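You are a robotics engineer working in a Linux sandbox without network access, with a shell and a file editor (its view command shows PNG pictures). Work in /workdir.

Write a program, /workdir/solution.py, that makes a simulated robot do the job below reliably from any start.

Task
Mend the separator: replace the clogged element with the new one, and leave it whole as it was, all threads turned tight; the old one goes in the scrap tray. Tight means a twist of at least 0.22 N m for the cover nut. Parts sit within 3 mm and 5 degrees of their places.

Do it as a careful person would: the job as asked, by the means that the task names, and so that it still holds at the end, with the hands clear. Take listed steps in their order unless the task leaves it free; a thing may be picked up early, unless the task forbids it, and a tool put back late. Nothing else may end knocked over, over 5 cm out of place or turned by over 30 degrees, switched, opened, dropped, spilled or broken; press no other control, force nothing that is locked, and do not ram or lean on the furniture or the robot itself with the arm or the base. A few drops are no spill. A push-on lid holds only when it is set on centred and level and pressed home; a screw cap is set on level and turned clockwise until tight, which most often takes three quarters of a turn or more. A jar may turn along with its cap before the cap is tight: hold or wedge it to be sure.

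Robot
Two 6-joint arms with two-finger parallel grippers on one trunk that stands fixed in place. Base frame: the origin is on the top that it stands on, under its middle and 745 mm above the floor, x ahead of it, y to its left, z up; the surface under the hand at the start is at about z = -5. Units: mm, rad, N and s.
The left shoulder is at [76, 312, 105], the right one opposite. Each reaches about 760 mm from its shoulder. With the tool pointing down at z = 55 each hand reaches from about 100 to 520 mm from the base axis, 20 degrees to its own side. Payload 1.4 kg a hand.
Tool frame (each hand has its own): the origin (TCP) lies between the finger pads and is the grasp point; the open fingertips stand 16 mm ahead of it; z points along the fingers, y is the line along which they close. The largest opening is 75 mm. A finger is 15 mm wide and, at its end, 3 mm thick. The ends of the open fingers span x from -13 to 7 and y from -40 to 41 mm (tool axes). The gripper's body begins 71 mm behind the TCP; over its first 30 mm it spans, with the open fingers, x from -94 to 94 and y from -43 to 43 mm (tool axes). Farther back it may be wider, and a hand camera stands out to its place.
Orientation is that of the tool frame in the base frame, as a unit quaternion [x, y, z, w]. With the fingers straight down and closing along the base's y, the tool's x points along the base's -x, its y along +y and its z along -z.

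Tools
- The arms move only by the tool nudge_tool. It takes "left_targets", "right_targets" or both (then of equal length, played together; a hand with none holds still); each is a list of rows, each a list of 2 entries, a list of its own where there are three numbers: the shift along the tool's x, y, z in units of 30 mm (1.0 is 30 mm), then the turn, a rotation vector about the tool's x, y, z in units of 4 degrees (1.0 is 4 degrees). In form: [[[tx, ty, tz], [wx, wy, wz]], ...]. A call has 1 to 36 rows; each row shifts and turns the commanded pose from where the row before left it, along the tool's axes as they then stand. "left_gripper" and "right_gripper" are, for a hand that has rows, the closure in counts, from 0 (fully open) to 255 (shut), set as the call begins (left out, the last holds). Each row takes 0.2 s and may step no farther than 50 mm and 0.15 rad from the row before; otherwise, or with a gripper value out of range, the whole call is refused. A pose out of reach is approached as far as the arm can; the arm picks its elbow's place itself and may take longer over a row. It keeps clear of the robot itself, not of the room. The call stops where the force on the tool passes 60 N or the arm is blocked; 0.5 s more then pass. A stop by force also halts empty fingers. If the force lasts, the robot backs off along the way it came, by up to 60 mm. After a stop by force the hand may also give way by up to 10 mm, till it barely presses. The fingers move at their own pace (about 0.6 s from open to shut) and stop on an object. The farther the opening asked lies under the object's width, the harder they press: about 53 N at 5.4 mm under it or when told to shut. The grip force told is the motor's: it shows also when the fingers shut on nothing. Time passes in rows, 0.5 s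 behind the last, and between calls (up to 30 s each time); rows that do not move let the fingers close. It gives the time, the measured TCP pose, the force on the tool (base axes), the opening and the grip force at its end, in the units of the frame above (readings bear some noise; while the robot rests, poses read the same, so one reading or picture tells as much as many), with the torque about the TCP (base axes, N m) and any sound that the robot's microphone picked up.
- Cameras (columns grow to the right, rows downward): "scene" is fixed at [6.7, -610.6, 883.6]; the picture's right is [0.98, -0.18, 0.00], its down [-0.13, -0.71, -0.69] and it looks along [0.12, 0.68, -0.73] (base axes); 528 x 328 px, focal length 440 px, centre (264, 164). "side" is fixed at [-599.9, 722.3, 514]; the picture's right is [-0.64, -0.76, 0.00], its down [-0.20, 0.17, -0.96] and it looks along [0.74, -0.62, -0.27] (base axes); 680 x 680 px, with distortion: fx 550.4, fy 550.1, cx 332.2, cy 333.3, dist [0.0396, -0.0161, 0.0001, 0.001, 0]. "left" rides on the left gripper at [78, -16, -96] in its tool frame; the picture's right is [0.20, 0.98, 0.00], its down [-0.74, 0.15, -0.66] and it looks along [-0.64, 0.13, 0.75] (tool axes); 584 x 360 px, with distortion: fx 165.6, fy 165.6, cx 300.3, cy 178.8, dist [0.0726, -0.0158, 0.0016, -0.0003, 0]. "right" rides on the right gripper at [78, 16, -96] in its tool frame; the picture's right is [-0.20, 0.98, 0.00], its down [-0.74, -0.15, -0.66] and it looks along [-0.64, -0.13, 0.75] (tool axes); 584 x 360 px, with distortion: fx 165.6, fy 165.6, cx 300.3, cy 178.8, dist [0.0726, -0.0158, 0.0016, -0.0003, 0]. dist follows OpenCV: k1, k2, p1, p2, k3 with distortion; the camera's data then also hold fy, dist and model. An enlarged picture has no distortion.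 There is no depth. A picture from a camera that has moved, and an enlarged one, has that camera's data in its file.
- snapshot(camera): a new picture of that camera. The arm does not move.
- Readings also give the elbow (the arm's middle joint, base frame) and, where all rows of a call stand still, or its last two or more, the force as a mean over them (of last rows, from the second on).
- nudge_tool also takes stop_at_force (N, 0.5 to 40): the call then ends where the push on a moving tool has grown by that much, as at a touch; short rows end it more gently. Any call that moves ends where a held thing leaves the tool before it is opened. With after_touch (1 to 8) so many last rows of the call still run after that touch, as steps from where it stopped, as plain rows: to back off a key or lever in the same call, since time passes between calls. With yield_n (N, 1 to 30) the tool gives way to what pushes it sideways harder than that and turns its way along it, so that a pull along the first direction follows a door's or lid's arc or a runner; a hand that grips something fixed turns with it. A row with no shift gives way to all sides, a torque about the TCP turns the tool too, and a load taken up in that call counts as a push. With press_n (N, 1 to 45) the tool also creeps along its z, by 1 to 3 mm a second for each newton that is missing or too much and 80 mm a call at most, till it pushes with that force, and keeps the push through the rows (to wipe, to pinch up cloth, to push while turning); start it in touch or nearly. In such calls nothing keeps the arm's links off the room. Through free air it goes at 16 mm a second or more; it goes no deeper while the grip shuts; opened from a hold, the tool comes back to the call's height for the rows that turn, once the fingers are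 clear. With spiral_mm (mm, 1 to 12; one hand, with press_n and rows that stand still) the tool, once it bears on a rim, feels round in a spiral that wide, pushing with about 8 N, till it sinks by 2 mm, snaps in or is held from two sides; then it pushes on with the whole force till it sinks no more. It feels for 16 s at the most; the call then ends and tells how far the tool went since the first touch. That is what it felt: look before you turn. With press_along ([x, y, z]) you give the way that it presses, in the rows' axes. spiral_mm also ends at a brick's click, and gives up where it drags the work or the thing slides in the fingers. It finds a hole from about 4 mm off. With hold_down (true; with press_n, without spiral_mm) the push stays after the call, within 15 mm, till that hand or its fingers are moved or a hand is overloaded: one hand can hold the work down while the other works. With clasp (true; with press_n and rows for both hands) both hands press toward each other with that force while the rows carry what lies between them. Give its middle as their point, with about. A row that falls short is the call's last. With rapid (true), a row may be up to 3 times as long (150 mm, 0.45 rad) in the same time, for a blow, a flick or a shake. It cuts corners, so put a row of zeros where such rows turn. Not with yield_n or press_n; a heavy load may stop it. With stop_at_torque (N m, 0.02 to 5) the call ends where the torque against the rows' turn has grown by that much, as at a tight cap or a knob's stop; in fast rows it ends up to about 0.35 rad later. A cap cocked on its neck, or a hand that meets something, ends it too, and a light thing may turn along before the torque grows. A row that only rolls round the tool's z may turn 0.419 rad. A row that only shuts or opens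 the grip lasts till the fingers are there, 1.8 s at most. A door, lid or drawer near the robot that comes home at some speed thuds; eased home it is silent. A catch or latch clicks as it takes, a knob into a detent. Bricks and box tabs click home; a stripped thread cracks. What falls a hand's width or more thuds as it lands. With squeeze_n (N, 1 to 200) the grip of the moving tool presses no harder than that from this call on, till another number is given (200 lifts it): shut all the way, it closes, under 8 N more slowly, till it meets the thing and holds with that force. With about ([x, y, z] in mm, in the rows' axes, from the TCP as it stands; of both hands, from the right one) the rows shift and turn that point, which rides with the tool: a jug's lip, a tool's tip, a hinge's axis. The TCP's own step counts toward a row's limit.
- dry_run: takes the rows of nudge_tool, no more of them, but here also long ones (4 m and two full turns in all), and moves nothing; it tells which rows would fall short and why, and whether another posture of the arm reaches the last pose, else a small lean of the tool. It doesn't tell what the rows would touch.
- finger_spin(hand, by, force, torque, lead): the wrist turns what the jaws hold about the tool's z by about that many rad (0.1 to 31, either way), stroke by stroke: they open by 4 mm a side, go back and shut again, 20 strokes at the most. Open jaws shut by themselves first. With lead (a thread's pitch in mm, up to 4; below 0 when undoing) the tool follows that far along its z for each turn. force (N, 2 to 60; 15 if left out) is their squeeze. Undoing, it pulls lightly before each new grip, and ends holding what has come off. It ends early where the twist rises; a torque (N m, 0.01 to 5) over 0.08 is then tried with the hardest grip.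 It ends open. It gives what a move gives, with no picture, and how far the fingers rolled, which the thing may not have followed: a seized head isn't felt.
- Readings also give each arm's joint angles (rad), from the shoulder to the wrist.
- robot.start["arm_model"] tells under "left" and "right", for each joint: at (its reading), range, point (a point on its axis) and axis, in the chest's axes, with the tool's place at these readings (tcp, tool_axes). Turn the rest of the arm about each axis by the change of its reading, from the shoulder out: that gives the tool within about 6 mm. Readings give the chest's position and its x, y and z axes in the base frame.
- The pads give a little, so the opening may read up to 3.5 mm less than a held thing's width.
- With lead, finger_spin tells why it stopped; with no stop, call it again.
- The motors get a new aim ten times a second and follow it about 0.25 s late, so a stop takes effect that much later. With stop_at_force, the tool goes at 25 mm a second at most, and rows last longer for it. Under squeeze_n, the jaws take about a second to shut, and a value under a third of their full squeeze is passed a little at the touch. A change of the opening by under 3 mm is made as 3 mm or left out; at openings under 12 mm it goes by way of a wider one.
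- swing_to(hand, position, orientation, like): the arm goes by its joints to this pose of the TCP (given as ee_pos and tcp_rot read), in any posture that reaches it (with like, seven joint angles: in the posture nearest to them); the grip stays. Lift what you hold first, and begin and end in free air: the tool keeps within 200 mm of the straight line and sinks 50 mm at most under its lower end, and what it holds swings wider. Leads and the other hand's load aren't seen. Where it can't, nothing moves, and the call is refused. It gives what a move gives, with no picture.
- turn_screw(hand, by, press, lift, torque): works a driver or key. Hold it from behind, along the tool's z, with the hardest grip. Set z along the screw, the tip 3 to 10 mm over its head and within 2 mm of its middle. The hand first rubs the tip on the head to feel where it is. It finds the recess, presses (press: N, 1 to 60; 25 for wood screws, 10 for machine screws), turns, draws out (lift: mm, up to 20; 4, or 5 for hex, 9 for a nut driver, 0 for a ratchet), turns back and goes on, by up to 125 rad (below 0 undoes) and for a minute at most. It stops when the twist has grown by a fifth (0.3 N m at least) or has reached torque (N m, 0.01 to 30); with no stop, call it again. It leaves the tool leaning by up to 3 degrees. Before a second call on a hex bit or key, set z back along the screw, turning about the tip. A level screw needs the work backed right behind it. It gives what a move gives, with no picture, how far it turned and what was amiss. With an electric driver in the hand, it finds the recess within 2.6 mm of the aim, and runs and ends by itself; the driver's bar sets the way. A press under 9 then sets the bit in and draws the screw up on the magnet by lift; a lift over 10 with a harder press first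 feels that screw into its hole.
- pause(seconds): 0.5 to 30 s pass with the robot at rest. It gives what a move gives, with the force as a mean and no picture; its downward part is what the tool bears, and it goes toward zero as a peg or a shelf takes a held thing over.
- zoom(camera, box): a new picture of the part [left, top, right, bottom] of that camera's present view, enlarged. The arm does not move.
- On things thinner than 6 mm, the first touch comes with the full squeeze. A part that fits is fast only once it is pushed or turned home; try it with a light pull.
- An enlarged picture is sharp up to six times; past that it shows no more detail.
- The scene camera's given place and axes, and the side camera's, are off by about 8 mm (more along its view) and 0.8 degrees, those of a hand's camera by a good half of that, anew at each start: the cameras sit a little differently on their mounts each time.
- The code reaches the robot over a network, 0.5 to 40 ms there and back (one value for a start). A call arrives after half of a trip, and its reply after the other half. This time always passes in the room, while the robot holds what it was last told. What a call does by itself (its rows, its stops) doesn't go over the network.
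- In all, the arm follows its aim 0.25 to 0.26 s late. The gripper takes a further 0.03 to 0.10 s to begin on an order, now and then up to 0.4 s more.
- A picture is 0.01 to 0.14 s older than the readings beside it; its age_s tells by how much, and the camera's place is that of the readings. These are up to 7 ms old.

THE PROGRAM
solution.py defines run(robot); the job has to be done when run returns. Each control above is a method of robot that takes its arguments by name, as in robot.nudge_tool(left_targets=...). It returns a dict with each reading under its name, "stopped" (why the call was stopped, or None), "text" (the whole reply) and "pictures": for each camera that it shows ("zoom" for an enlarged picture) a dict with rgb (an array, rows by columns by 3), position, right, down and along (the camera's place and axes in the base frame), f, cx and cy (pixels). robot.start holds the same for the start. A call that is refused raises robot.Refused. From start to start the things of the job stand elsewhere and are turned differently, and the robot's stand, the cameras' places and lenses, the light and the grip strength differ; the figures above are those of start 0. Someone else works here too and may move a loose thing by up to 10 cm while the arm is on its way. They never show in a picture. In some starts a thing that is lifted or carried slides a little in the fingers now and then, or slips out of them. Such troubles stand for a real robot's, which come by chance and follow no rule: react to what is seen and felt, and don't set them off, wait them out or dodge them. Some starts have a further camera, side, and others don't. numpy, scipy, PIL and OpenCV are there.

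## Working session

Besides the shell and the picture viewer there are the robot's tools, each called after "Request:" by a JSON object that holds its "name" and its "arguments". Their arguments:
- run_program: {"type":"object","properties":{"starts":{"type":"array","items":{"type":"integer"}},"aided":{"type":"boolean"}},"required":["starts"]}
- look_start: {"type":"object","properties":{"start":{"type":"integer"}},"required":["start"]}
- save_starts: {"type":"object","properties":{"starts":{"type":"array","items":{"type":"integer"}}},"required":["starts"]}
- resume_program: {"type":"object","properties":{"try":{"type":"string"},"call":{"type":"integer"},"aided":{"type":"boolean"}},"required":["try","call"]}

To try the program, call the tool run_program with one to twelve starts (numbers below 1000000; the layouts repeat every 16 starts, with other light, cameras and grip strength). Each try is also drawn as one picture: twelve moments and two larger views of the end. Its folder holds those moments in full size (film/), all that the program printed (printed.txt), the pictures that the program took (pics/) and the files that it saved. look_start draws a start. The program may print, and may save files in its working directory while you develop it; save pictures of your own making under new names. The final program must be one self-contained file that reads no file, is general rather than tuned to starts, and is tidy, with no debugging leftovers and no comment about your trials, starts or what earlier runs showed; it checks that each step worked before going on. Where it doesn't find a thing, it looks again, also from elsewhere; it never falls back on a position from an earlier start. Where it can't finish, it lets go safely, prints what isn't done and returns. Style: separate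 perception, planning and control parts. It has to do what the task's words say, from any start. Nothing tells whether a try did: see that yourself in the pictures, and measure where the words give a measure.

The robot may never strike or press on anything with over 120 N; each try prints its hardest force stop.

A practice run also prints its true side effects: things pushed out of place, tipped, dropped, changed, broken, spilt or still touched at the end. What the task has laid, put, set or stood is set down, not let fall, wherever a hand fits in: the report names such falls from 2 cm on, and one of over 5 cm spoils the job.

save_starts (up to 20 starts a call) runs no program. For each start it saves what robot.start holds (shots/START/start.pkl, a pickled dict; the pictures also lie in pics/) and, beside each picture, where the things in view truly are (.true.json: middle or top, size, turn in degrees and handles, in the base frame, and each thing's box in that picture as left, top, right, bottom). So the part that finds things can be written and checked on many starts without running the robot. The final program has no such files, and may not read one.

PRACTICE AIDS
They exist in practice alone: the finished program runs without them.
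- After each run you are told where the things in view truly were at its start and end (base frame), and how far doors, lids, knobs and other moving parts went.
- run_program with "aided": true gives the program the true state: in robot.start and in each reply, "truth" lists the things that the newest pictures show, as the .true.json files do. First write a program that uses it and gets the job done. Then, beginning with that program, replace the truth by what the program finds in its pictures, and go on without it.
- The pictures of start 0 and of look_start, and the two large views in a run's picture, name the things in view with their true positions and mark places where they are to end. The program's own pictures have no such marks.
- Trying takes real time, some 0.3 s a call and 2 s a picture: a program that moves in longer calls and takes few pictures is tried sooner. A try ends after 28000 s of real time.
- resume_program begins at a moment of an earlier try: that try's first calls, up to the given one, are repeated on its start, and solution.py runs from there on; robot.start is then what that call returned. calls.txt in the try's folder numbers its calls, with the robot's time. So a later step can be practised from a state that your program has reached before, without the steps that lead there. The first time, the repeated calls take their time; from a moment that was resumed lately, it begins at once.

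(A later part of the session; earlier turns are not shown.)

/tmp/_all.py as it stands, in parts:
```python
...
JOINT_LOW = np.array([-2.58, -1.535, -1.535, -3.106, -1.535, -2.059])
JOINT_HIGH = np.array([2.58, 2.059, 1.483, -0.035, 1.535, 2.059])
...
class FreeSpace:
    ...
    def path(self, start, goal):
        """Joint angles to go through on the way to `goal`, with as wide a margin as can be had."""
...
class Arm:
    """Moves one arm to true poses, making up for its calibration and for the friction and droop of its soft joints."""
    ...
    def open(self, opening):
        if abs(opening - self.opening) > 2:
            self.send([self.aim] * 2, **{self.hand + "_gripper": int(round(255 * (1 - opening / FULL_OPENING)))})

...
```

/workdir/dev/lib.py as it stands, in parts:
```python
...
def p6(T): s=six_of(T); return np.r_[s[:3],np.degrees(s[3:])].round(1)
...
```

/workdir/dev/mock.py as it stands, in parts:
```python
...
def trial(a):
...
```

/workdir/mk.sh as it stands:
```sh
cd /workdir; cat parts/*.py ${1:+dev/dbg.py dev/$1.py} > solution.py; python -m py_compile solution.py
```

```bash
cd /workdir/dev && timeout 550 python mock.py nominal 1,2,3 12; cat > /tmp/a.py <<'EOF'
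import sys; sys.path.insert(0,'/workdir/dev')
from mock import *
g=Arm.glide
def glide(self,goal,step,lag,corrected=True):
    r=g(self,goal,step,lag,corrected)
    if not r: print('lag',p6(self.target),p6(self.tool),self.droop,self.wanted,self.led)
    return r
Arm.glide=glide
print(trial(('nominal',12,1)))
print(JOINT_LOW,JOINT_HIGH)
EOF
python /tmp/a.py
```

```text
12/1 | cov 40/63 c97 j0.21 > 40/43 c36 j0.79 | fil 48/2 c69 j1.04 > 50/-20 c32 j0.81 | clo 34/2 c63 j0.97 > 34/-37 c32 j0.51 | new 42/-27 c32 j0.39 > 41/0 c55 j1.01 | fil 56/43 c50 j0.60 > 56/1 c64 j0.87 | cov 39/40 c35 j0.75 > 39/0 c74 j0.81 t549 cpu7
12/2 | cov 40/63 c90 j0.21 > 39/39 c48 j0.77 | fil 48/4 c83 j1.08 > 50/-20 c32 j0.79 | clo 34/4 c72 j0.97 > 34/-34 c32 j0.53 | new 42/-32 c31 j0.41 > 41/3 c64 j1.04 | fil 55/-18 c32 j0.92 > 55/3 c72 j0.90 | cov 39/38 c46 j0.75 > 39/3 c80 j0.81 t544 cpu6
12/3 | cov 40/63 c96 j0.20 > 39/30 c42 j0.67 | fil 56/2 c63 j0.92 > 58/1 c34 j0.47 | clo 34/2 c63 j0.96 > 33/-38 c32 j0.54 | new 42/-25 c29 j0.41 > 41/1 c57 j1.06 | fil 55/20 c34 j0.58 > 55/1 c63 j0.92 | cov 39/28 c38 j0.65 > 39/1 c74 j0.81 t556 cpu6
12/1 | cov 40/63 c97 j0.21 > 40/43 c36 j0.79 | fil 48/2 c69 j1.04 > 50/-20 c32 j0.81 | clo 34/2 c63 j0.97 > 34/-37 c32 j0.51 | new 42/-27 c32 j0.39 > 41/0 c55 j1.01 | fil 56/43 c50 j0.60 > 56/1 c64 j0.87 | cov 39/40 c35 j0.75 > 39/0 c74 j0.81 t549 cpu6
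[-2.58 -1.53 -1.53 -3.11 -1.53 -2.06] [ 2.58  2.06  1.48 -0.04  1.53  2.06]
```

```bash
cd /workdir/dev && cat > /tmp/a.py <<'EOF'
import sys; sys.path.insert(0,'/workdir/dev')
import mock,lib
from mock import *
g=Arm.glide
def glide(self,goal,step,lag,corrected=True):
    t0=self.target
    r=g(self,goal,step,lag,corrected)
    if not r: print('lag',lag,p6(t0),p6(self.target),p6(self.tool),p6(goal),self.droop,self.wanted,self.led)
    return r
Arm.glide=glide
def f(a):
    lib.RANDOM=np.random.default_rng(a); r=trial(('nominal',12,1)); return r if 'TROUBLE' in r else a
from multiprocessing import Pool
for r in Pool(2).imap(f,range(16)): print(r)
EOF
python /tmp/a.py
```

```text
0
1
2
3
4
5
12/1 | cov 40/63 c97 j0.21 > 39/43 c36 j0.79 | fil 48/2 c69 j1.04 > 50/-20 c31 j0.82 | clo 34/2 c63 j0.97 > 34/-37 c32 j0.51 | new 42/-27 c32 j0.39 > 41/0 c55 j1.01 | fil 56/43 c50 j0.60 TROUBLE the filter cover catches on the stud move/mount t276 cpu5
7
8
9
12/1 | cov 40/63 c97 j0.21 > 40/43 c36 j0.79 | fil 48/2 c69 j1.04 > 50/-20 c32 j0.81 | clo 34/2 c63 j0.97 > 34/-37 c32 j0.51 | new 42/-27 c32 j0.39 > 41/0 c55 j1.01 | fil 55/-17 c32 j0.95 TROUBLE the filter cover catches on the stud move/mount t276 cpu5
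11
12
13
14
15
```

```bash
cd /workdir/dev && cat > /tmp/a.py <<'EOF'
import sys; sys.path.insert(0,'/workdir/dev')
import mock,lib
from mock import *
g=Arm.glide; L=[]
def glide(self,goal,step,lag,corrected=True):
    t0=self.target
    r=g(self,goal,step,lag,corrected); H=self.robot.job.handler
    L.append((r,lag,p6(t0),p6(self.target),p6(self.tool),p6(goal),self.droop,H.held and p6(H.place)))
    return r
Arm.glide=glide
lib.RANDOM=np.random.default_rng(6); print(trial(('nominal',12,1)))
for l in L[-4:]: print(*l)
EOF
python /tmp/a.py; sed -n 40,150p ../parts/10_geometry.py
```

```text
12/1 | cov 40/63 c97 j0.21 > 39/43 c36 j0.79 | fil 48/2 c69 j1.04 > 50/-20 c31 j0.82 | clo 34/2 c63 j0.97 > 34/-37 c32 j0.51 | new 42/-27 c32 j0.39 > 41/0 c55 j1.01 | fil 56/43 c50 j0.60 TROUBLE the filter cover catches on the stud move/mount t276 cpu5
True 5 [189.2  74.3 193.6 -83.9 115.4  32.2] [189.2  74.3 177.6 -83.9 115.4  32.2] [189.2  74.3 177.6 -83.9 115.4  32.2] [189.2  74.4 177.6 -83.9 115.4  32.2] [ 0.    0.01 -0.    0.02 -0.    0.  ] [190.1  76.7 115.   -0.    0.   90. ]
True 25 [ 224.9  249.5  121.5 -117.5   72.4   62.5] [ 224.8  249.5  133.6 -117.5   72.4   62.5] [ 225.2  250.3  134.4 -117.4   72.2   62.5] [ 224.9  249.5  133.5 -117.5   72.4   62.5] [0.   0.01 0.01 0.02 0.01 0.  ] [ 221.8  257.5   21.7    0.2    0.1 -117.5]
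True 25 [ 224.8  249.5  133.6 -117.5   72.4   62.5] [ 224.8  249.5  167.6 -117.5   72.4   62.5] [ 224.9  249.6  167.7 -117.5   72.4   62.5] [ 224.9  249.5  167.5 -117.5   72.4   62.5] [0.   0.01 0.01 0.02 0.01 0.  ] [ 221.4  256.4   54.9   -0.     0.  -117.5]
False 9 [187.8  69.7 300.8 -75.9 104.5  40.4] [187.8  69.6 292.3 -75.9 104.5  40.4] [188.3  71.6 301.2 -74.8 102.8  41.5] [187.9  69.7 240.7 -75.9 104.5  40.4] [-0.    0.    0.    0.01  0.   -0.  ] [ 192.    82.8  188.9    1.4    2.6 -162.1]
def length(v):
    return np.linalg.norm(v, axis=-1)


def unit(v):
    v = np.asarray(v, float)
    return v / np.maximum(length(v), 1e-12)[..., None]


def wrap(angle, period=2 * np.pi):
    return (angle + period / 2) % period - period / 2


def bearing(v):
    return np.arctan2(v[1], v[0])


def around(angle):
    """Level unit vectors at the given bearings."""
    return np.stack([np.cos(angle), np.sin(angle), np.zeros_like(angle)], axis=-1)


def rot(vector):
    return cv2.Rodrigues(np.asarray(vector, float))[0]


def rotvec(frame):
    return Rotation.from_matrix(frame[:3, :3]).as_rotvec()


def pose(position=(0, 0, 0), rotation=np.eye(3)):
    out = np.eye(4)
    out[:3, :3], out[:3, 3] = rotation, position
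    return out


def small_pose(six):
    return pose(six[:3], rot(six[3:6]))


def six_of(frame):
    return np.r_[frame[:3, 3], rotvec(frame)]


def adjoint(frame):
    """Turns small moves in a frame's axes into the same moves in its parent's axes."""
    turn = frame[:3, :3]
    return np.block([[turn, np.cross(frame[:3, 3], turn.T).T], [np.zeros((3, 3)), turn]])


def inv(frame):
    return pose(-frame[:3, :3].T @ frame[:3, 3], frame[:3, :3].T)


def apply(frame, points):
    return np.asarray(points, float) @ frame[:3, :3].T + frame[:3, 3]


def raised(frame, height):
    return pose(height * UP) @ frame


def swivel(centre, angle):
    """A turn about the vertical through `centre`."""
    turn = rot(angle * UP)
    return pose(centre - turn @ centre, turn)


def blend(a, b, t):
    return pose(a[:3, 3] + t * (b[:3, 3] - a[:3, 3]), a[:3, :3] @ rot(t * rotvec(inv(a) @ b)))


def apart(a, b):
    """Distance and angle between two poses."""
    step = inv(a) @ b
    return length(step[:3, 3]), np.arccos(np.clip((np.trace(step) - 2) / 2, -1, 1))


def steps_between(a, b, distance, angle):
    """Even steps from one pose to another, none longer than `distance` and `angle`."""
    count = 1 + int((np.array(apart(a, b)) / [distance, angle]).max())
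    return [blend(a, b, (i + 1) / count) for i in range(count)]


def tilt_of(frame):
    return np.arccos(np.clip(frame[2, 2], -1, 1))


def is_lying(frame):
    return np.sin(tilt_of(frame)) > 0.4


def aligning(a, b):
    """The least move that lays the origin and z axis of one pose on those of another."""
    across = np.cross(a[:3, 2], b[:3, 2])
    turn = rot(unit(across) * np.arctan2(length(across), a[:3, 2] @ b[:3, 2]))
    return pose(b[:3, 3] - turn @ a[:3, 3], turn)


def prism(radius, low, high, centre=(0, 0, 0)):
    """Corners of an upright prism that encloses a cylinder."""
    ring = radius / np.cos(np.pi / 12) * around((np.arange(12) + 0.5) * np.pi / 6) + centre
    return np.vstack([ring + z * UP for z in np.linspace(low, high, 2 + int((high - low) // 35))])


def box(xs, ys, zs):
    return np.array(list(itertools.product(xs, ys, zs)), float)
```

```bash
cd /workdir && sh mk.sh && cp solution.py good_v7.py && rm -rf parts_v7 && cp -r parts parts_v7 && grep -c "" solution.py && grep -n "open(\|pickle\|truth" solution.py | head
```

```text
2183
1473:    def open(self, opening):
1780:        arm.open(site.grip.opening)
1837:        self.arm.open(opening)
1928:        self.arm.open(FULL_OPENING)
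1977:        self.arm.open(NUT_GRIP.opening)
1984:        arm.open(NUT_GRIP.opening)
2047:        self.arm.open(NUT_GRIP.opening)
```

Request:
{"name": "run_program", "arguments": {"starts": [410,411,412,413,414,415,416,417,418,419]}}

```text
start 410: the program ran to its end; ended at 987 s after 607 calls; force stops 0; side effects: none; picture: runs/037_start410/film.png
truly, at the start (base frame, mm): new element middle [68.0, -134.0, 39.0], turned -18.0 degrees; filter cover middle [145.0, 131.0, 97.0], turned -82.0 degrees; cover nut middle [145.0, 131.0, 165.0], turned -82.0 degrees; clogged element middle [145.0, 131.0, 82.0], turned -82.0 degrees; scrap top [210.0, -103.0, 2.0], turned -82.0 degrees; leaflet middle [367.0, 373.0, 130.0], turned -76.0 degrees; scrap tray middle [210.0, -103.0, 15.0], turned -82.0 degrees
truly, at the end (base frame, mm): new element middle [145.0, 131.0, 82.0], turned 16.0 degrees; filter cover middle [145.0, 131.0, 97.0], turned -112.0 degrees; cover nut middle [145.0, 131.0, 165.0], turned -42.0 degrees; clogged element middle [212.0, -100.0, 43.0], turned -121.0 degrees; scrap top [210.0, -103.0, 2.0], turned -82.0 degrees; scrap tray middle [210.0, -103.0, 15.0], turned -82.0 degrees; leaflet middle [367.0, 373.0, 130.0], turned -76.0 degrees
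truly, parts that move: click torque wrench handle turns from 0 (shut) to 8 (open) degrees: -0 at the start, -0 to -0 on the way, -0 at the end; torque wrench head turns from -1 (shut) to 4 (open) degrees: 0 at the start, 0 to 0 on the way, 0 at the end
The separator is mended.

start 411: the program ran to its end; ended at 1147 s after 710 calls; force stops 0; side effects: none; picture: runs/037_start411/film.png
truly, at the start (base frame, mm): new element middle [239.0, -359.0, 32.0], turned 144.0 degrees; filter cover middle [204.0, -165.0, 90.0], turned -50.0 degrees; cover nut middle [204.0, -165.0, 158.0], turned -50.0 degrees; clogged element middle [204.0, -165.0, 75.0], turned -50.0 degrees; scrap top [381.0, -330.0, -5.0], turned -50.0 degrees; scrap tray middle [381.0, -330.0, 9.0], turned -50.0 degrees; leaflet middle [380.0, 2.0, 124.0], turned -54.0 degrees; steel spacer bar middle [805.0, 427.0, 157.0], turned 130.0 degrees
truly, at the end (base frame, mm): new element middle [205.0, -165.0, 75.0], turned 122.0 degrees; filter cover middle [205.0, -164.0, 90.0], turned -41.0 degrees; cover nut middle [204.0, -165.0, 158.0], turned -73.0 degrees; clogged element middle [383.0, -330.0, 36.0], turned 8.0 degrees; scrap top [381.0, -330.0, -5.0], turned -50.0 degrees; scrap tray middle [381.0, -330.0, 9.0], turned -50.0 degrees; leaflet middle [380.0, 2.0, 124.0], turned -54.0 degrees
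truly, parts that move: torque wrench head turns from -1 (shut) to 4 (open) degrees: 0 at the start, 0 to 0 on the way, 0 at the end
Setback: stopped in row 1 (right hand): the held thing left the tool; the commanded pose is now the measured one
Setback: stopped in row 1 (right hand): the held thing left the tool; the commanded pose is now the measured one
The separator is mended.

start 412: the program ran to its end; ended at 904 s after 588 calls; force stops 0; side effects: none; picture: runs/037_start412/film.png
truly, at the start (base frame, mm): new element middle [-1.0, -112.0, 37.0], turned 100.0 degrees; filter cover middle [196.0, 76.0, 95.0], turned -98.0 degrees; cover nut middle [196.0, 76.0, 166.0], turned -120.0 degrees; clogged element middle [196.0, 76.0, 80.0], turned -98.0 degrees; scrap top [194.0, -166.0, 0.0], turned -98.0 degrees; leaflet middle [468.0, 61.0, 128.0], turned -107.0 degrees; scrap tray middle [194.0, -166.0, 13.0], turned -98.0 degrees; click torque wrench handle middle [746.0, -413.0, 291.0], turned to -0.0 degrees (shut 0.0, open 8.0); torque wrench head middle [779.0, -168.0, 291.0], turned to 0.0 degrees (shut -1.0, open 4.0)
truly, at the end (base frame, mm): new element middle [197.0, 76.0, 80.0], turned 92.0 degrees; filter cover middle [196.0, 76.0, 95.0], turned -97.0 degrees; cover nut middle [196.0, 76.0, 163.0], turned -106.0 degrees; clogged element middle [198.0, -163.0, 41.0], turned -157.0 degrees; scrap top [194.0, -166.0, 0.0], turned -98.0 degrees; scrap tray middle [194.0, -166.0, 13.0], turned -98.0 degrees
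truly, parts that move: click torque wrench handle turns from 0 (shut) to 8 (open) degrees: -0 at the start, -0 to -0 on the way, -0 at the end; torque wrench head turns from -1 (shut) to 4 (open) degrees: 0 at the start, 0 to 0 on the way, 0 at the end
The separator is mended.

start 413: the program ran to its end; ended at 987 s after 628 calls; force stops 0; side effects: none; picture: runs/037_start413/film.png
truly, at the start (base frame, mm): new element middle [25.0, -95.0, 40.0], turned 99.0 degrees; filter cover middle [166.0, -26.0, 98.0], turned -82.0 degrees; cover nut middle [166.0, -26.0, 168.0], turned -111.0 degrees; clogged element middle [166.0, -26.0, 83.0], turned -82.0 degrees; scrap top [231.0, -258.0, 3.0], turned -82.0 degrees; scrap tray middle [231.0, -258.0, 17.0], turned -82.0 degrees; leaflet middle [428.0, 103.0, 132.0], turned -86.0 degrees
truly, at the end (base frame, mm): new element middle [166.0, -25.0, 83.0], turned 95.0 degrees; filter cover middle [166.0, -25.0, 98.0], turned -74.0 degrees; cover nut middle [166.0, -26.0, 166.0], turned -99.0 degrees; clogged element middle [236.0, -257.0, 44.0], turned -178.0 degrees; scrap top [231.0, -259.0, 3.0], turned -81.0 degrees; scrap tray middle [231.0, -259.0, 17.0], turned -81.0 degrees; leaflet middle [428.0, 103.0, 132.0], turned -86.0 degrees
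truly, parts that move: click torque wrench handle turns from 0 (shut) to 8 (open) degrees: -0 at the start, -0 to -0 on the way, -0 at the end; torque wrench head turns from -1 (shut) to 4 (open) degrees: 0 at the start, 0 to 0 on the way, 0 at the end
The separator is mended.

start 414: the program ran to its end; ended at 1176 s after 737 calls; force stops 0; side effects: none; picture: runs/037_start414/film.png
truly, at the start (base frame, mm): new element middle [94.0, -60.0, 35.0], turned -64.0 degrees; filter cover middle [189.0, 184.0, 93.0], turned -88.0 degrees; cover nut middle [189.0, 184.0, 162.0], turned 2.0 degrees; clogged element middle [189.0, 184.0, 78.0], turned -88.0 degrees; scrap top [227.0, -55.0, -2.0], turned -88.0 degrees; leaflet middle [428.0, 388.0, 127.0], turned -76.0 degrees; scrap tray middle [227.0, -55.0, 12.0], turned -88.0 degrees
truly, at the end (base frame, mm): new element middle [189.0, 183.0, 78.0], turned -125.0 degrees; filter cover middle [189.0, 184.0, 93.0], turned -109.0 degrees; cover nut middle [189.0, 184.0, 161.0], turned -144.0 degrees; clogged element middle [227.0, -53.0, 39.0], turned -95.0 degrees; scrap top [227.0, -55.0, -2.0], turned -88.0 degrees; scrap tray middle [227.0, -55.0, 12.0], turned -88.0 degrees; leaflet middle [428.0, 388.0, 127.0], turned -76.0 degrees
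truly, parts that move: click torque wrench handle turns from 0 (shut) to 8 (open) degrees: -0 at the start, -0 to -0 on the way, -0 at the end; torque wrench head turns from -1 (shut) to 4 (open) degrees: 0 at the start, 0 to 0 on the way, 0 at the end
The separator is mended.

start 415: the program ran to its end; ended at 986 s after 610 calls; force stops 0; side effects: none; picture: runs/037_start415/film.png
truly, at the start (base frame, mm): new element middle [65.0, -135.0, 32.0], turned 126.0 degrees; filter cover middle [180.0, -66.0, 90.0], turned -89.0 degrees; cover nut middle [180.0, -66.0, 158.0], turned -89.0 degrees; clogged element middle [180.0, -66.0, 75.0], turned -89.0 degrees; scrap top [214.0, -306.0, -5.0], turned -89.0 degrees; scrap tray middle [214.0, -306.0, 8.0], turned -89.0 degrees; leaflet middle [381.0, 168.0, 123.0], turned -92.0 degrees; torque wrench head middle [793.0, -219.0, 286.0], turned to 0.0 degrees (shut -1.0, open 4.0)
truly, at the end (base frame, mm): new element middle [180.0, -66.0, 75.0], turned 138.0 degrees; filter cover middle [180.0, -66.0, 90.0], turned -85.0 degrees; cover nut middle [180.0, -66.0, 158.0], turned -53.0 degrees; clogged element middle [218.0, -306.0, 36.0], turned 164.0 degrees; scrap top [214.0, -306.0, -5.0], turned -89.0 degrees; scrap tray middle [214.0, -306.0, 8.0], turned -89.0 degrees
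truly, parts that move: torque wrench head turns from -1 (shut) to 4 (open) degrees: 0 at the start, 0 to 0 on the way, 0 at the end; click torque wrench handle turns from 0 (shut) to 8 (open) degrees: -0 at the start, -0 to -0 on the way, -0 at the end
The separator is mended.

start 416: the program ran to its end; ended at 1193 s after 698 calls; force stops 0; side effects: none; picture: runs/037_start416/film.png
truly, at the start (base frame, mm): new element middle [28.0, -112.0, 36.0], turned 161.0 degrees; filter cover middle [127.0, 111.0, 94.0], turned -83.0 degrees; cover nut middle [127.0, 111.0, 164.0], turned -174.0 degrees; clogged element middle [127.0, 111.0, 79.0], turned -83.0 degrees; scrap top [187.0, -123.0, -1.0], turned -83.0 degrees; scrap tray middle [187.0, -123.0, 12.0], turned -83.0 degrees; leaflet middle [394.0, 237.0, 127.0], turned -68.0 degrees; click torque wrench handle middle [783.0, -220.0, 290.0], turned to -0.0 degrees (shut 0.0, open 8.0)
truly, at the end (base frame, mm): new element middle [127.0, 112.0, 79.0], turned -180.0 degrees; filter cover middle [127.0, 112.0, 94.0], turned -89.0 degrees; cover nut middle [127.0, 111.0, 162.0], turned -40.0 degrees; clogged element middle [189.0, -119.0, 40.0], turned -143.0 degrees; scrap top [187.0, -123.0, -1.0], turned -83.0 degrees; scrap tray middle [187.0, -123.0, 12.0], turned -83.0 degrees; leaflet middle [394.0, 237.0, 127.0], turned -68.0 degrees
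truly, parts that move: click torque wrench handle turns from 0 (shut) to 8 (open) degrees: -0 at the start, -0 to -0 on the way, -0 at the end; torque wrench head turns from -1 (shut) to 4 (open) degrees: 0 at the start, 0 to 0 on the way, 0 at the end
Setback: stopped in row 11 (right hand): the held thing left the tool; the commanded pose is now the measured one
The separator is mended.

start 417: the program ran to its end; ended at 1105 s after 653 calls; force stops 0; side effects: none; picture: runs/037_start417/film.png
truly, at the start (base frame, mm): new element middle [37.0, -106.0, 33.0], turned 125.0 degrees; filter cover middle [181.0, 64.0, 91.0], turned -90.0 degrees; cover nut middle [181.0, 64.0, 159.0], turned -90.0 degrees; clogged element middle [181.0, 64.0, 76.0], turned -90.0 degrees; scrap top [212.0, -176.0, -4.0], turned -90.0 degrees; scrap tray middle [212.0, -176.0, 9.0], turned -90.0 degrees; leaflet middle [456.0, 87.0, 124.0], turned -85.0 degrees
truly, at the end (base frame, mm): new element middle [181.0, 65.0, 76.0], turned 123.0 degrees; filter cover middle [181.0, 65.0, 91.0], turned -73.0 degrees; cover nut middle [181.0, 64.0, 159.0], turned -94.0 degrees; clogged element middle [217.0, -172.0, 37.0], turned -154.0 degrees; scrap top [212.0, -176.0, -4.0], turned -90.0 degrees; scrap tray middle [212.0, -176.0, 9.0], turned -90.0 degrees; leaflet middle [456.0, 87.0, 124.0], turned -85.0 degrees
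truly, parts that move: torque wrench head turns from -1 (shut) to 4 (open) degrees: 0 at the start, 0 to 0 on the way, 0 at the end; click torque wrench handle turns from 0 (shut) to 8 (open) degrees: -0 at the start, -0 to -0 on the way, -0 at the end
The separator is mended.

start 418: the program ran to its end; ended at 1185 s after 698 calls; force stops 0; side effects: none; picture: runs/037_start418/film.png
truly, at the start (base frame, mm): new element middle [186.0, -398.0, 35.0], turned 110.0 degrees; filter cover middle [236.0, -196.0, 93.0], turned -47.0 degrees; cover nut middle [236.0, -196.0, 162.0], turned 144.0 degrees; clogged element middle [236.0, -196.0, 78.0], turned -47.0 degrees; scrap top [422.0, -350.0, -2.0], turned -47.0 degrees; scrap tray middle [422.0, -350.0, 12.0], turned -47.0 degrees; leaflet middle [335.0, 66.0, 127.0], turned -39.0 degrees; steel spacer bar middle [800.0, 430.0, 160.0], turned 133.0 degrees
truly, at the end (base frame, mm): new element middle [237.0, -196.0, 78.0], turned -160.0 degrees; filter cover middle [237.0, -196.0, 93.0], turned -39.0 degrees; cover nut middle [236.0, -196.0, 161.0], turned -123.0 degrees; clogged element middle [426.0, -350.0, 39.0], turned -32.0 degrees; scrap top [422.0, -350.0, -2.0], turned -47.0 degrees; leaflet middle [335.0, 66.0, 127.0], turned -39.0 degrees; scrap tray middle [422.0, -350.0, 12.0], turned -47.0 degrees
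truly, parts that move: torque wrench head turns from -1 (shut) to 4 (open) degrees: 0 at the start, 0 to 0 on the way, 0 at the end
Setback: the cover nut is not where it should be
The separator is mended.

start 419: the program ran to its end; ended at 1190 s after 700 calls; force stops 0; side effects: none; picture: runs/037_start419/film.png
truly, at the start (base frame, mm): new element middle [51.0, -136.0, 35.0], turned 173.0 degrees; filter cover middle [191.0, 119.0, 93.0], turned -94.0 degrees; cover nut middle [191.0, 119.0, 161.0], turned -94.0 degrees; clogged element middle [191.0, 119.0, 78.0], turned -94.0 degrees; scrap top [204.0, -122.0, -2.0], turned -94.0 degrees; leaflet middle [433.0, 275.0, 127.0], turned -94.0 degrees; scrap tray middle [204.0, -122.0, 12.0], turned -94.0 degrees; click torque wrench handle middle [772.0, -332.0, 289.0], turned to -0.0 degrees (shut 0.0, open 8.0)
truly, at the end (base frame, mm): new element middle [191.0, 120.0, 78.0], turned -169.0 degrees; filter cover middle [191.0, 119.0, 93.0], turned -119.0 degrees; cover nut middle [191.0, 119.0, 161.0], turned 177.0 degrees; clogged element middle [209.0, -117.0, 39.0], turned -121.0 degrees; scrap top [204.0, -122.0, -2.0], turned -94.0 degrees; scrap tray middle [204.0, -122.0, 12.0], turned -94.0 degrees; leaflet middle [433.0, 275.0, 127.0], turned -94.0 degrees
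truly, parts that move: click torque wrench handle turns from 0 (shut) to 8 (open) degrees: -0 at the start, -0 to -0 on the way, -0 at the end; torque wrench head turns from -1 (shut) to 4 (open) degrees: 0 at the start, 0 to 0 on the way, 0 at the end
Setback: the cover nut is not where it should be
The separator is mended.
```

View /workdir/runs/037_start411/film.png

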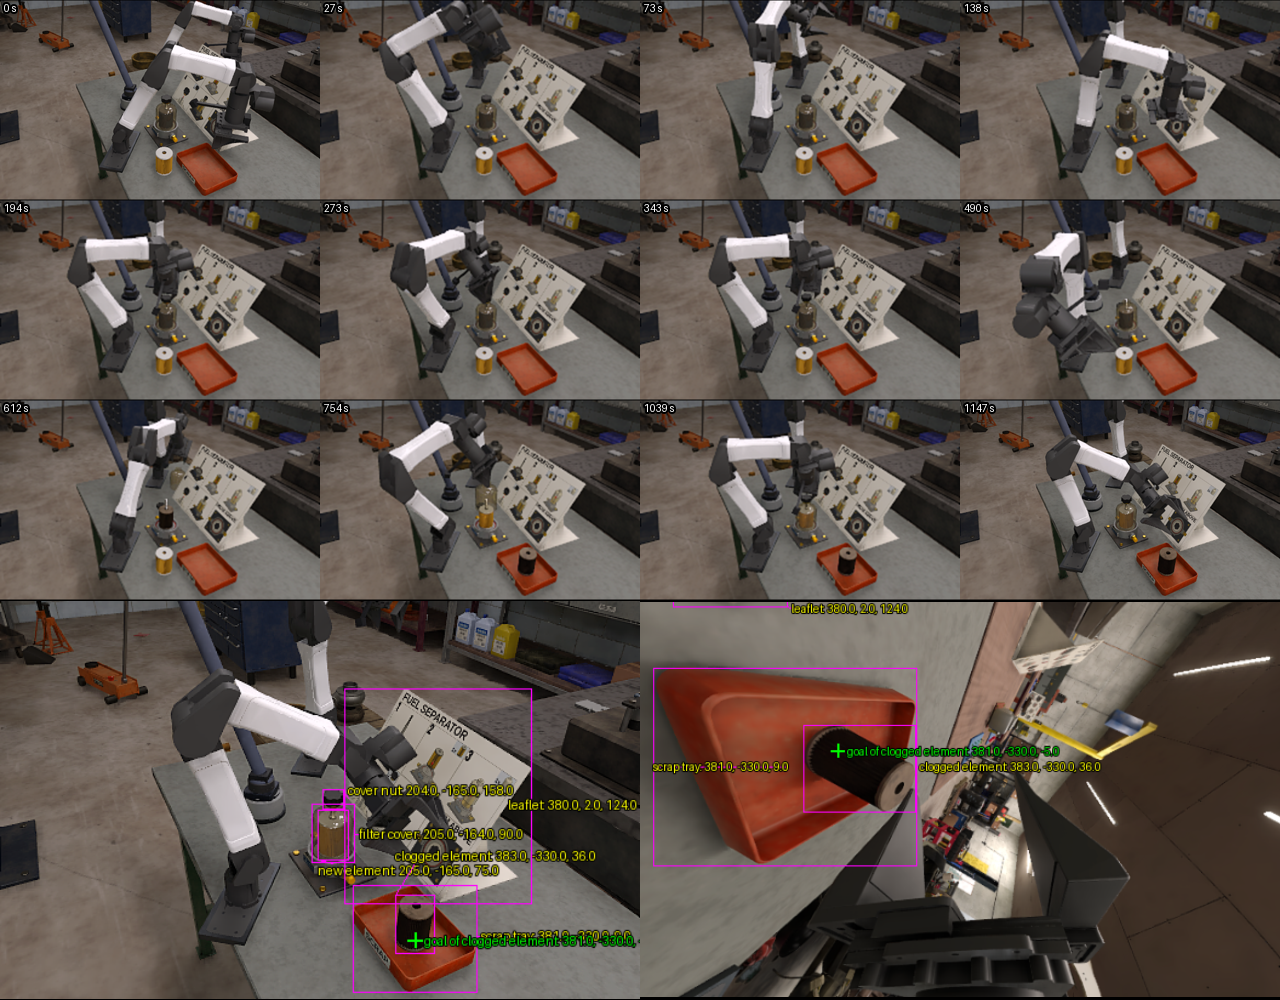

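```bash
cd /workdir; cat parts/85_nut.py; ls runs/037_start411 runs/037_start411/film; ls runs/037_start411/pics | wc -l;  ls runs/037_start411/pics | tail -5; head -5 runs/037_start411/calls.txt
```

```text
# =============================================================================
# Control: turning the nut
# =============================================================================

class NutTurner:
    """Turns the nut on the stud stroke by stroke, by swinging the leaning hand round it."""

    HARD_SQUEEZE = 50.0
    SNUG_TWIST = 0.28
    FIRM_TWIST = 0.6            # as read: the twist asked for, with a reserve for the joints' friction

    def __init__(self, handler):
        self.handler, self.arm, self.scene = handler, handler.arm, handler.scene
        space = handler.planner.space(NUT_GRIP.opening, without=self.scene.stack())
        self.lean, self.first, self.last = plan_strokes(space, self.scene.on_stud(NUT_SEAT))
        self.lead = PITCH * (self.last - self.first) / (2 * np.pi)
        self.most_strokes = int(2 * (THREAD_START - NUT_SEAT) / self.lead)

    @property
    def height(self):
        return self.scene.height(NUT)

    def reckon(self, rise):
        self.scene.places[NUT] = raised(self.scene.places[NUT], rise)

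    def measure(self):
        places = self.scene.places
        places[NUT] = self.handler.observer.sight(NUT, places[NUT], doubt_of(0.7, 2, 0, 0.5), by_stud=True)

    def tool(self, heading, above=1.0):
        return NUT_GRIP.tool(pose(self.scene.on_stud(self.height + above)), heading, self.lean)

    def approach(self):
        heading = (self.first + self.last) / 2
        self.arm.open(NUT_GRIP.opening)
        self.handler.go(self.tool(heading, 38))
        self.measure()
        self.arm.settle(self.tool(heading), 2.0)

    def regrip(self, heading, squeeze):
        arm = self.arm
        arm.open(NUT_GRIP.opening)
        turn = wrap(heading - heading_of(arm.target))
        arm.follow([self.tool(heading - t * turn) for t in np.linspace(1, 0, 2 + int(abs(turn) / 0.135))])
        if length((arm.target - arm.tool)[:3, 3]) > 2.2:
            arm.settle(arm.target, 1.5)
        self.handler.grasp(NUT, squeeze)

    def swing(self, heading, rise=0.0, rest=0, **options):
        start, centre = self.arm.target, self.scene.on_stud(0)
        turn = wrap(heading - heading_of(start))
        count = 1 + int(max(abs(turn) / 0.135, abs(rise) / 4))
        shares = np.minimum(np.arange(1, count + rest + 1) / count, 1)
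        self.arm.follow([raised(swivel(centre, t * turn) @ start, t * rise) for t in shares], **options)

    def unscrew(self):
        """Turns the nut off and lifts it. Near the thread's end each stroke pulls lightly, to feel it come loose."""
        self.approach()
        self.scene.thread = "loose"
        for stroke in range(self.most_strokes):
            self.regrip(self.first, self.HARD_SQUEEZE if stroke < 2 or self.height < NUT_SEAT + 2 else NUT_GRIP.squeeze)
            low = self.arm.tool[2, 3]
            self.swing(self.last, 6 if self.height > NUT_SEAT + 6 else self.lead)
            if self.arm.tool[2, 3] > low + 2.5:
                self.reckon(self.arm.tool[2, 3] - low)
                self.measure()
                if self.height > THREAD_START:
                    return self.handler.lift(NUT, STUD_TIP + 22 - self.height)
            else:
                self.reckon(self.lead)
                if stroke % 5 == 1:
                    self.measure()
        raise Trouble("the nut does not come off")

    def run_down(self):
        """A quick stroke. Returns whether the nut seems to have met the cover."""
        self.regrip(self.last, NUT_GRIP.squeeze)
        try:
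            self.swing(self.first, -1, stop_at_torque=self.SNUG_TWIST)
        except Stopped:
            return True
        self.reckon(-self.lead)
        return self.height < NUT_SEAT - 1

    def wrench(self):
        """A slow stroke with a hard grip. Returns whether the nut withstood a firm twist."""
        self.regrip(self.last, self.HARD_SQUEEZE)
        for heading in np.arange(self.last - 0.06, self.first, -0.06):
            self.swing(heading, rest=3)
            if self.arm.twist > self.FIRM_TWIST:
                self.arm.relax()
                return True
        return False

    def tighten(self):
        self.approach()
        firm = False
        for stroke in range(self.most_strokes):
            snug = self.run_down()
            if snug or stroke % 5 == 3:
                self.measure()
            firm = snug and self.wrench() and self.wrench()
            if firm:
                break
        self.arm.open(NUT_GRIP.opening)
        self.arm.line(raised(self.arm.target, 38))
        self.measure()
        self.scene.thread = "tight" if firm and self.height < NUT_SEAT + 2.5 else "jammed"
        if self.scene.thread == "jammed":
            raise Trouble("the nut does not come tight on the cover")


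runs/037_start411:
calls.txt
film
film.png
pics
printed.txt
solution.py

runs/037_start411/film:
00_0s.png
01_27s.png
02_73s.png
03_138s.png
04_194s.png
05_273s.png
06_343s.png
07_490s.png
08_612s.png
09_754s.png
10_1039s.png
11_1147s.png
212
753_zoom.png
755_zoom.json
755_zoom.png
757_zoom.json
757_zoom.png
1 2.4 s nudge_tool
2 3.5 s swing_to
3 5.8 s nudge_tool
4 7.0 s swing_to
5 10.1 s nudge_tool
```

```bash
cd /workdir && cat > /tmp/sheet.py <<'EOF'
import sys,glob,cv2,numpy as np,re
r,t0,t1=sys.argv[1],float(sys.argv[2]),float(sys.argv[3])
d=glob.glob(f'/workdir/runs/{r}')[0]
z=[(int(l.split()[0]),float(l.split()[1])) for l in open(d+'/calls.txt') if 'zoom' in l]
P=sorted(glob.glob(d+'/pics/*_zoom.png'),key=lambda p:int(p.split('/')[-1].split('_')[0]))
print(len(z),len(P))
ims=[]
for (c,t),p in zip(z,P):
    if t0<=t<=t1:
        im=cv2.resize(cv2.imread(p),(260,160),interpolation=cv2.INTER_AREA); cv2.putText(im,f'{c} {t}',(3,14),0,.5,(0,255,255)); ims.append(im)
while len(ims)%6: ims.append(0*ims[0])
cv2.imwrite(sys.argv[4],np.vstack([np.hstack(ims[i:i+6]) for i in range(0,len(ims),6)]))
EOF
for s in 411 416 418 419; do echo $s; grep zoom runs/037_start$s/calls.txt | awk '{printf "%d ",$2}'; echo; done; python /tmp/sheet.py 037_start411 400 660 v/a.png
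```

```text
411
15 21 27 29 36 43 49 55 58 63 65 72 75 78 120 120 130 130 139 140 150 150 156 156 159 160 162 163 184 204 256 309 364 407 410 419 429 437 439 456 463 468 492 497 509 524 531 535 559 563 566 575 577 591 599 611 623 625 640 647 660 660 664 666 676 680 686 691 696 700 719 730 732 740 747 754 759 763 766 771 787 794 796 806 811 815 818 823 834 835 879 940 998 1055 1079 1109 1116 1120 1123 1130 1134 1139 
416
14 20 25 28 35 42 48 54 57 61 64 71 74 76 118 119 122 122 127 128 131 132 136 136 142 142 154 155 179 197 249 300 354 358 371 380 390 415 426 434 438 464 471 475 493 504 511 522 527 530 545 547 564 571 581 589 592 610 617 630 630 635 637 650 656 662 669 673 678 684 705 716 718 725 731 738 741 746 751 756 758 763 778 787 788 798 803 808 810 814 826 828 873 928 987 1042 1097 1135 1144 1154 1163 1171 1179 1185 
418
15 21 27 30 37 44 50 56 58 63 66 73 76 78 115 115 122 123 134 135 144 145 151 152 156 156 159 160 183 204 259 315 373 398 401 407 417 428 430 444 450 460 469 471 487 494 506 506 514 516 526 532 537 542 545 550 570 577 580 591 597 603 607 612 617 622 637 645 657 663 667 686 692 699 706 737 742 752 775 781 790 804 808 812 823 825 834 841 845 849 862 863 911 968 1028 1086 1109 1138 1148 1156 1164 1170 1175 1178 
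419
15 20 26 29 36 43 48 54 57 62 64 71 74 77 118 118 123 123 128 129 133 133 142 143 147 148 154 154 175 197 254 309 365 388 392 398 408 419 420 434 440 451 459 461 478 483 496 496 501 504 515 521 524 529 535 540 542 547 566 576 578 586 593 600 605 613 617 622 638 649 660 670 677 696 706 709 717 746 756 761 780 785 791 804 811 813 826 828 840 846 850 860 871 873 920 982 1046 1107 1118 1142 1154 1158 1161 1168 1173 1182 
102 102
```

View /workdir/v/a.png

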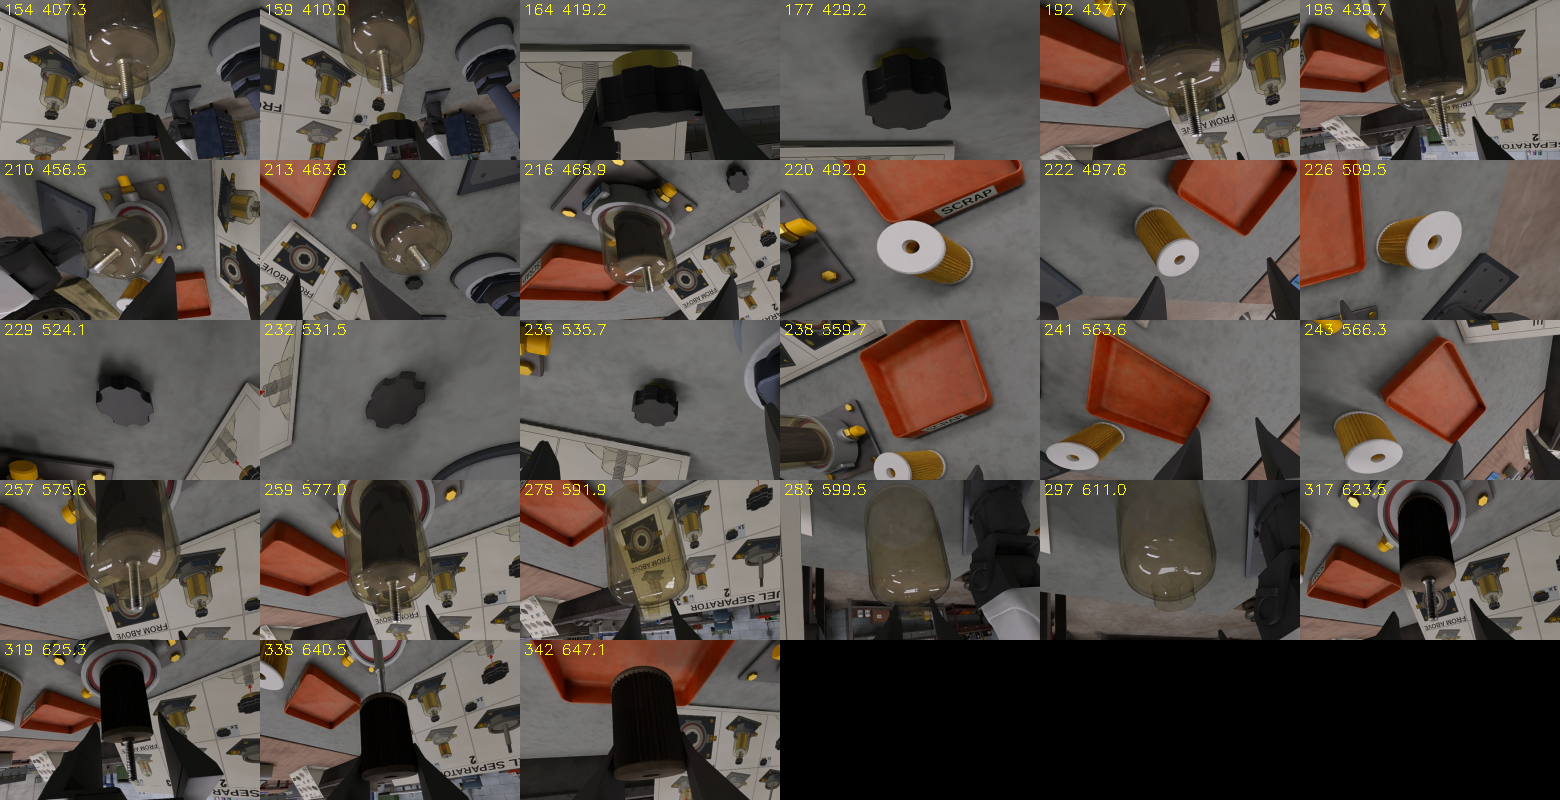

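```bash
cd /workdir && python /tmp/sheet.py 037_start411 645 677 v/b1.png; python /tmp/sheet.py 037_start416 378 476 v/b2.png; python /tmp/sheet.py 037_start418 620 706 v/b3.png; python /tmp/sheet.py 037_start419 620 718 v/b4.png; python -c "
import cv2,numpy as np
cv2.imwrite('v/a.png',np.vstack([cv2.imread(f'v/b{i}.png') for i in (1,2,3,4)]))"
```

```text
102 102
104 104
104 104
106 106
```

View /workdir/v/a.png

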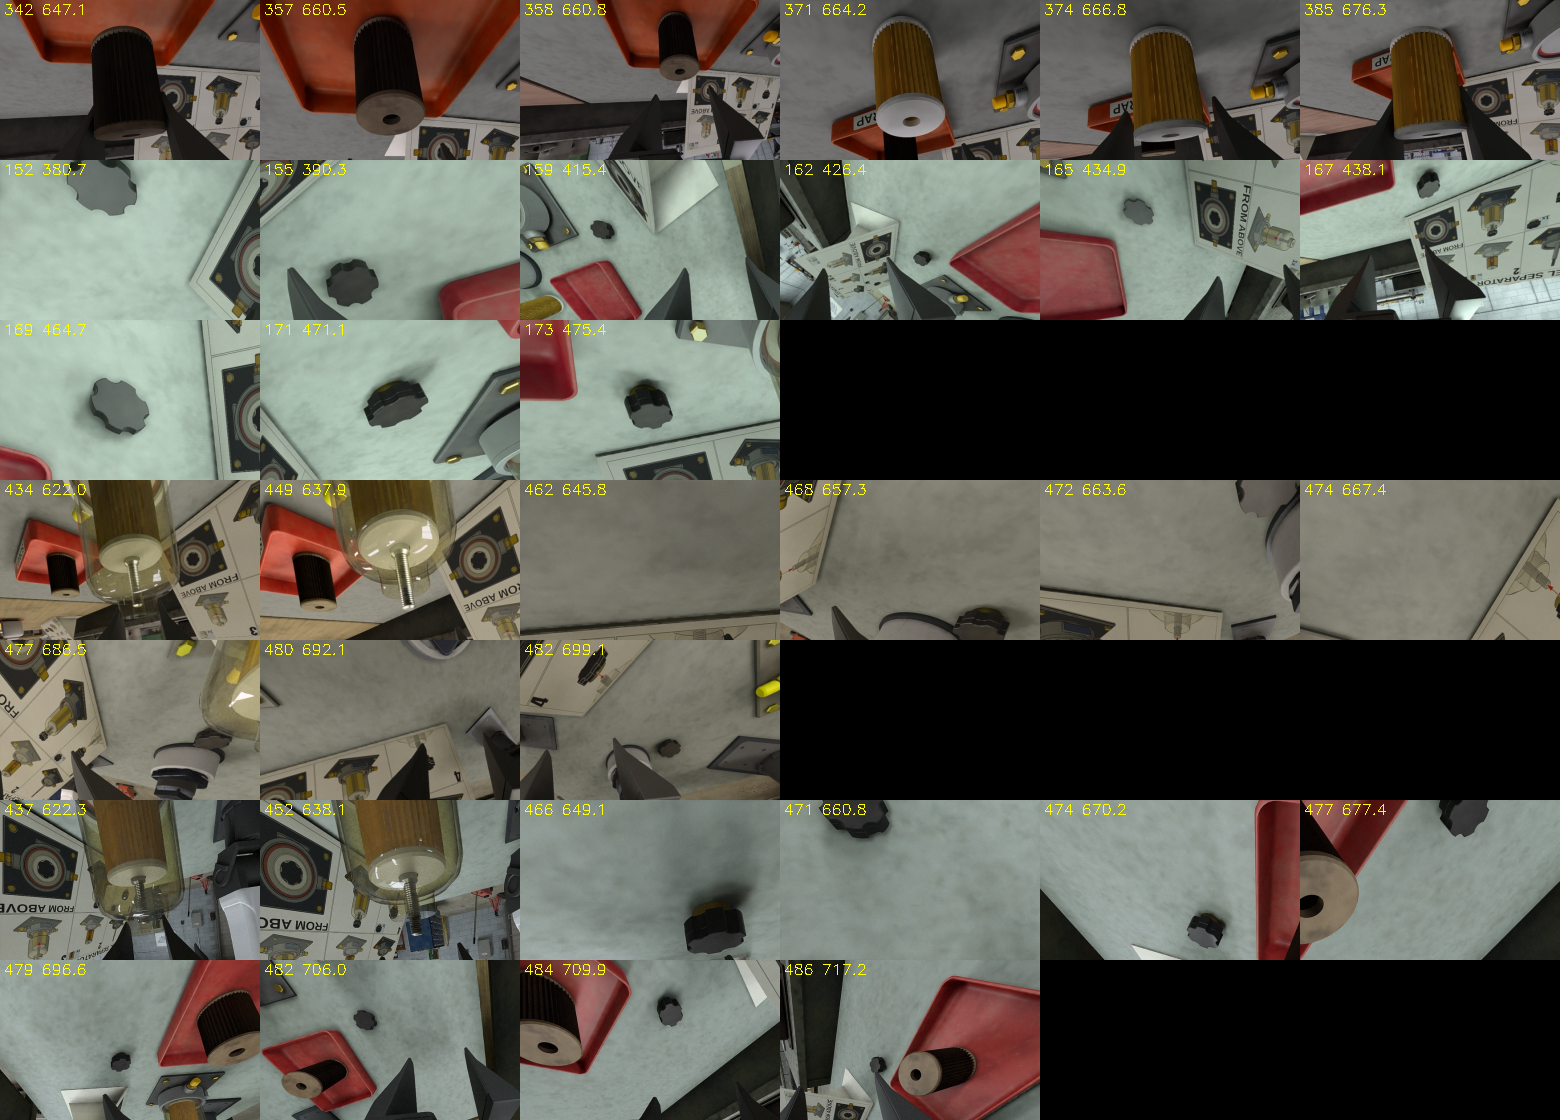

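```bash
cd /workdir && python /tmp/sheet.py 037_start411 678 1140 v/a.png; awk '$2>=575 && $2<=600' runs/037_start411/calls.txt | tr '\n' ';' | sed 's/nudge_tool/n/g'; echo; awk '$2>=438 && $2<=470' runs/037_start411/calls.txt | tr '\n' ';' | sed 's/nudge_tool/n/g'
```

```text
102 102
256 575.6 s n;257 575.6 s zoom;258 577.0 s n;259 577.0 s zoom;260 578.0 s n;261 578.8 s n;262 581.1 s n;263 581.8 s n;264 582.5 s n;265 583.3 s n;266 584.0 s n;267 584.7 s n;268 585.4 s n;269 586.1 s n;270 586.9 s n;271 587.6 s n;272 588.3 s n;273 589.0 s n;274 589.7 s n;275 590.4 s n;276 591.1 s n;277 591.9 s n;278 591.9 s zoom;279 592.6 s dry_run;280 596.3 s n;281 598.2 s n;282 599.5 s n;283 599.5 s zoom;
193 439.0 s n;194 439.7 s n;195 439.7 s zoom;196 440.6 s n;197 441.4 s n;198 443.5 s n;199 444.2 s n;200 444.9 s n;201 445.6 s n;202 446.3 s n;203 448.0 s n;204 448.5 s n;205 449.8 s n;206 450.5 s n;207 452.0 s n;208 454.8 s n;209 456.5 s n;210 456.5 s zoom;211 458.3 s n;212 463.8 s n;213 463.8 s zoom;214 465.4 s n;215 468.9 s n;216 468.9 s zoom;
```

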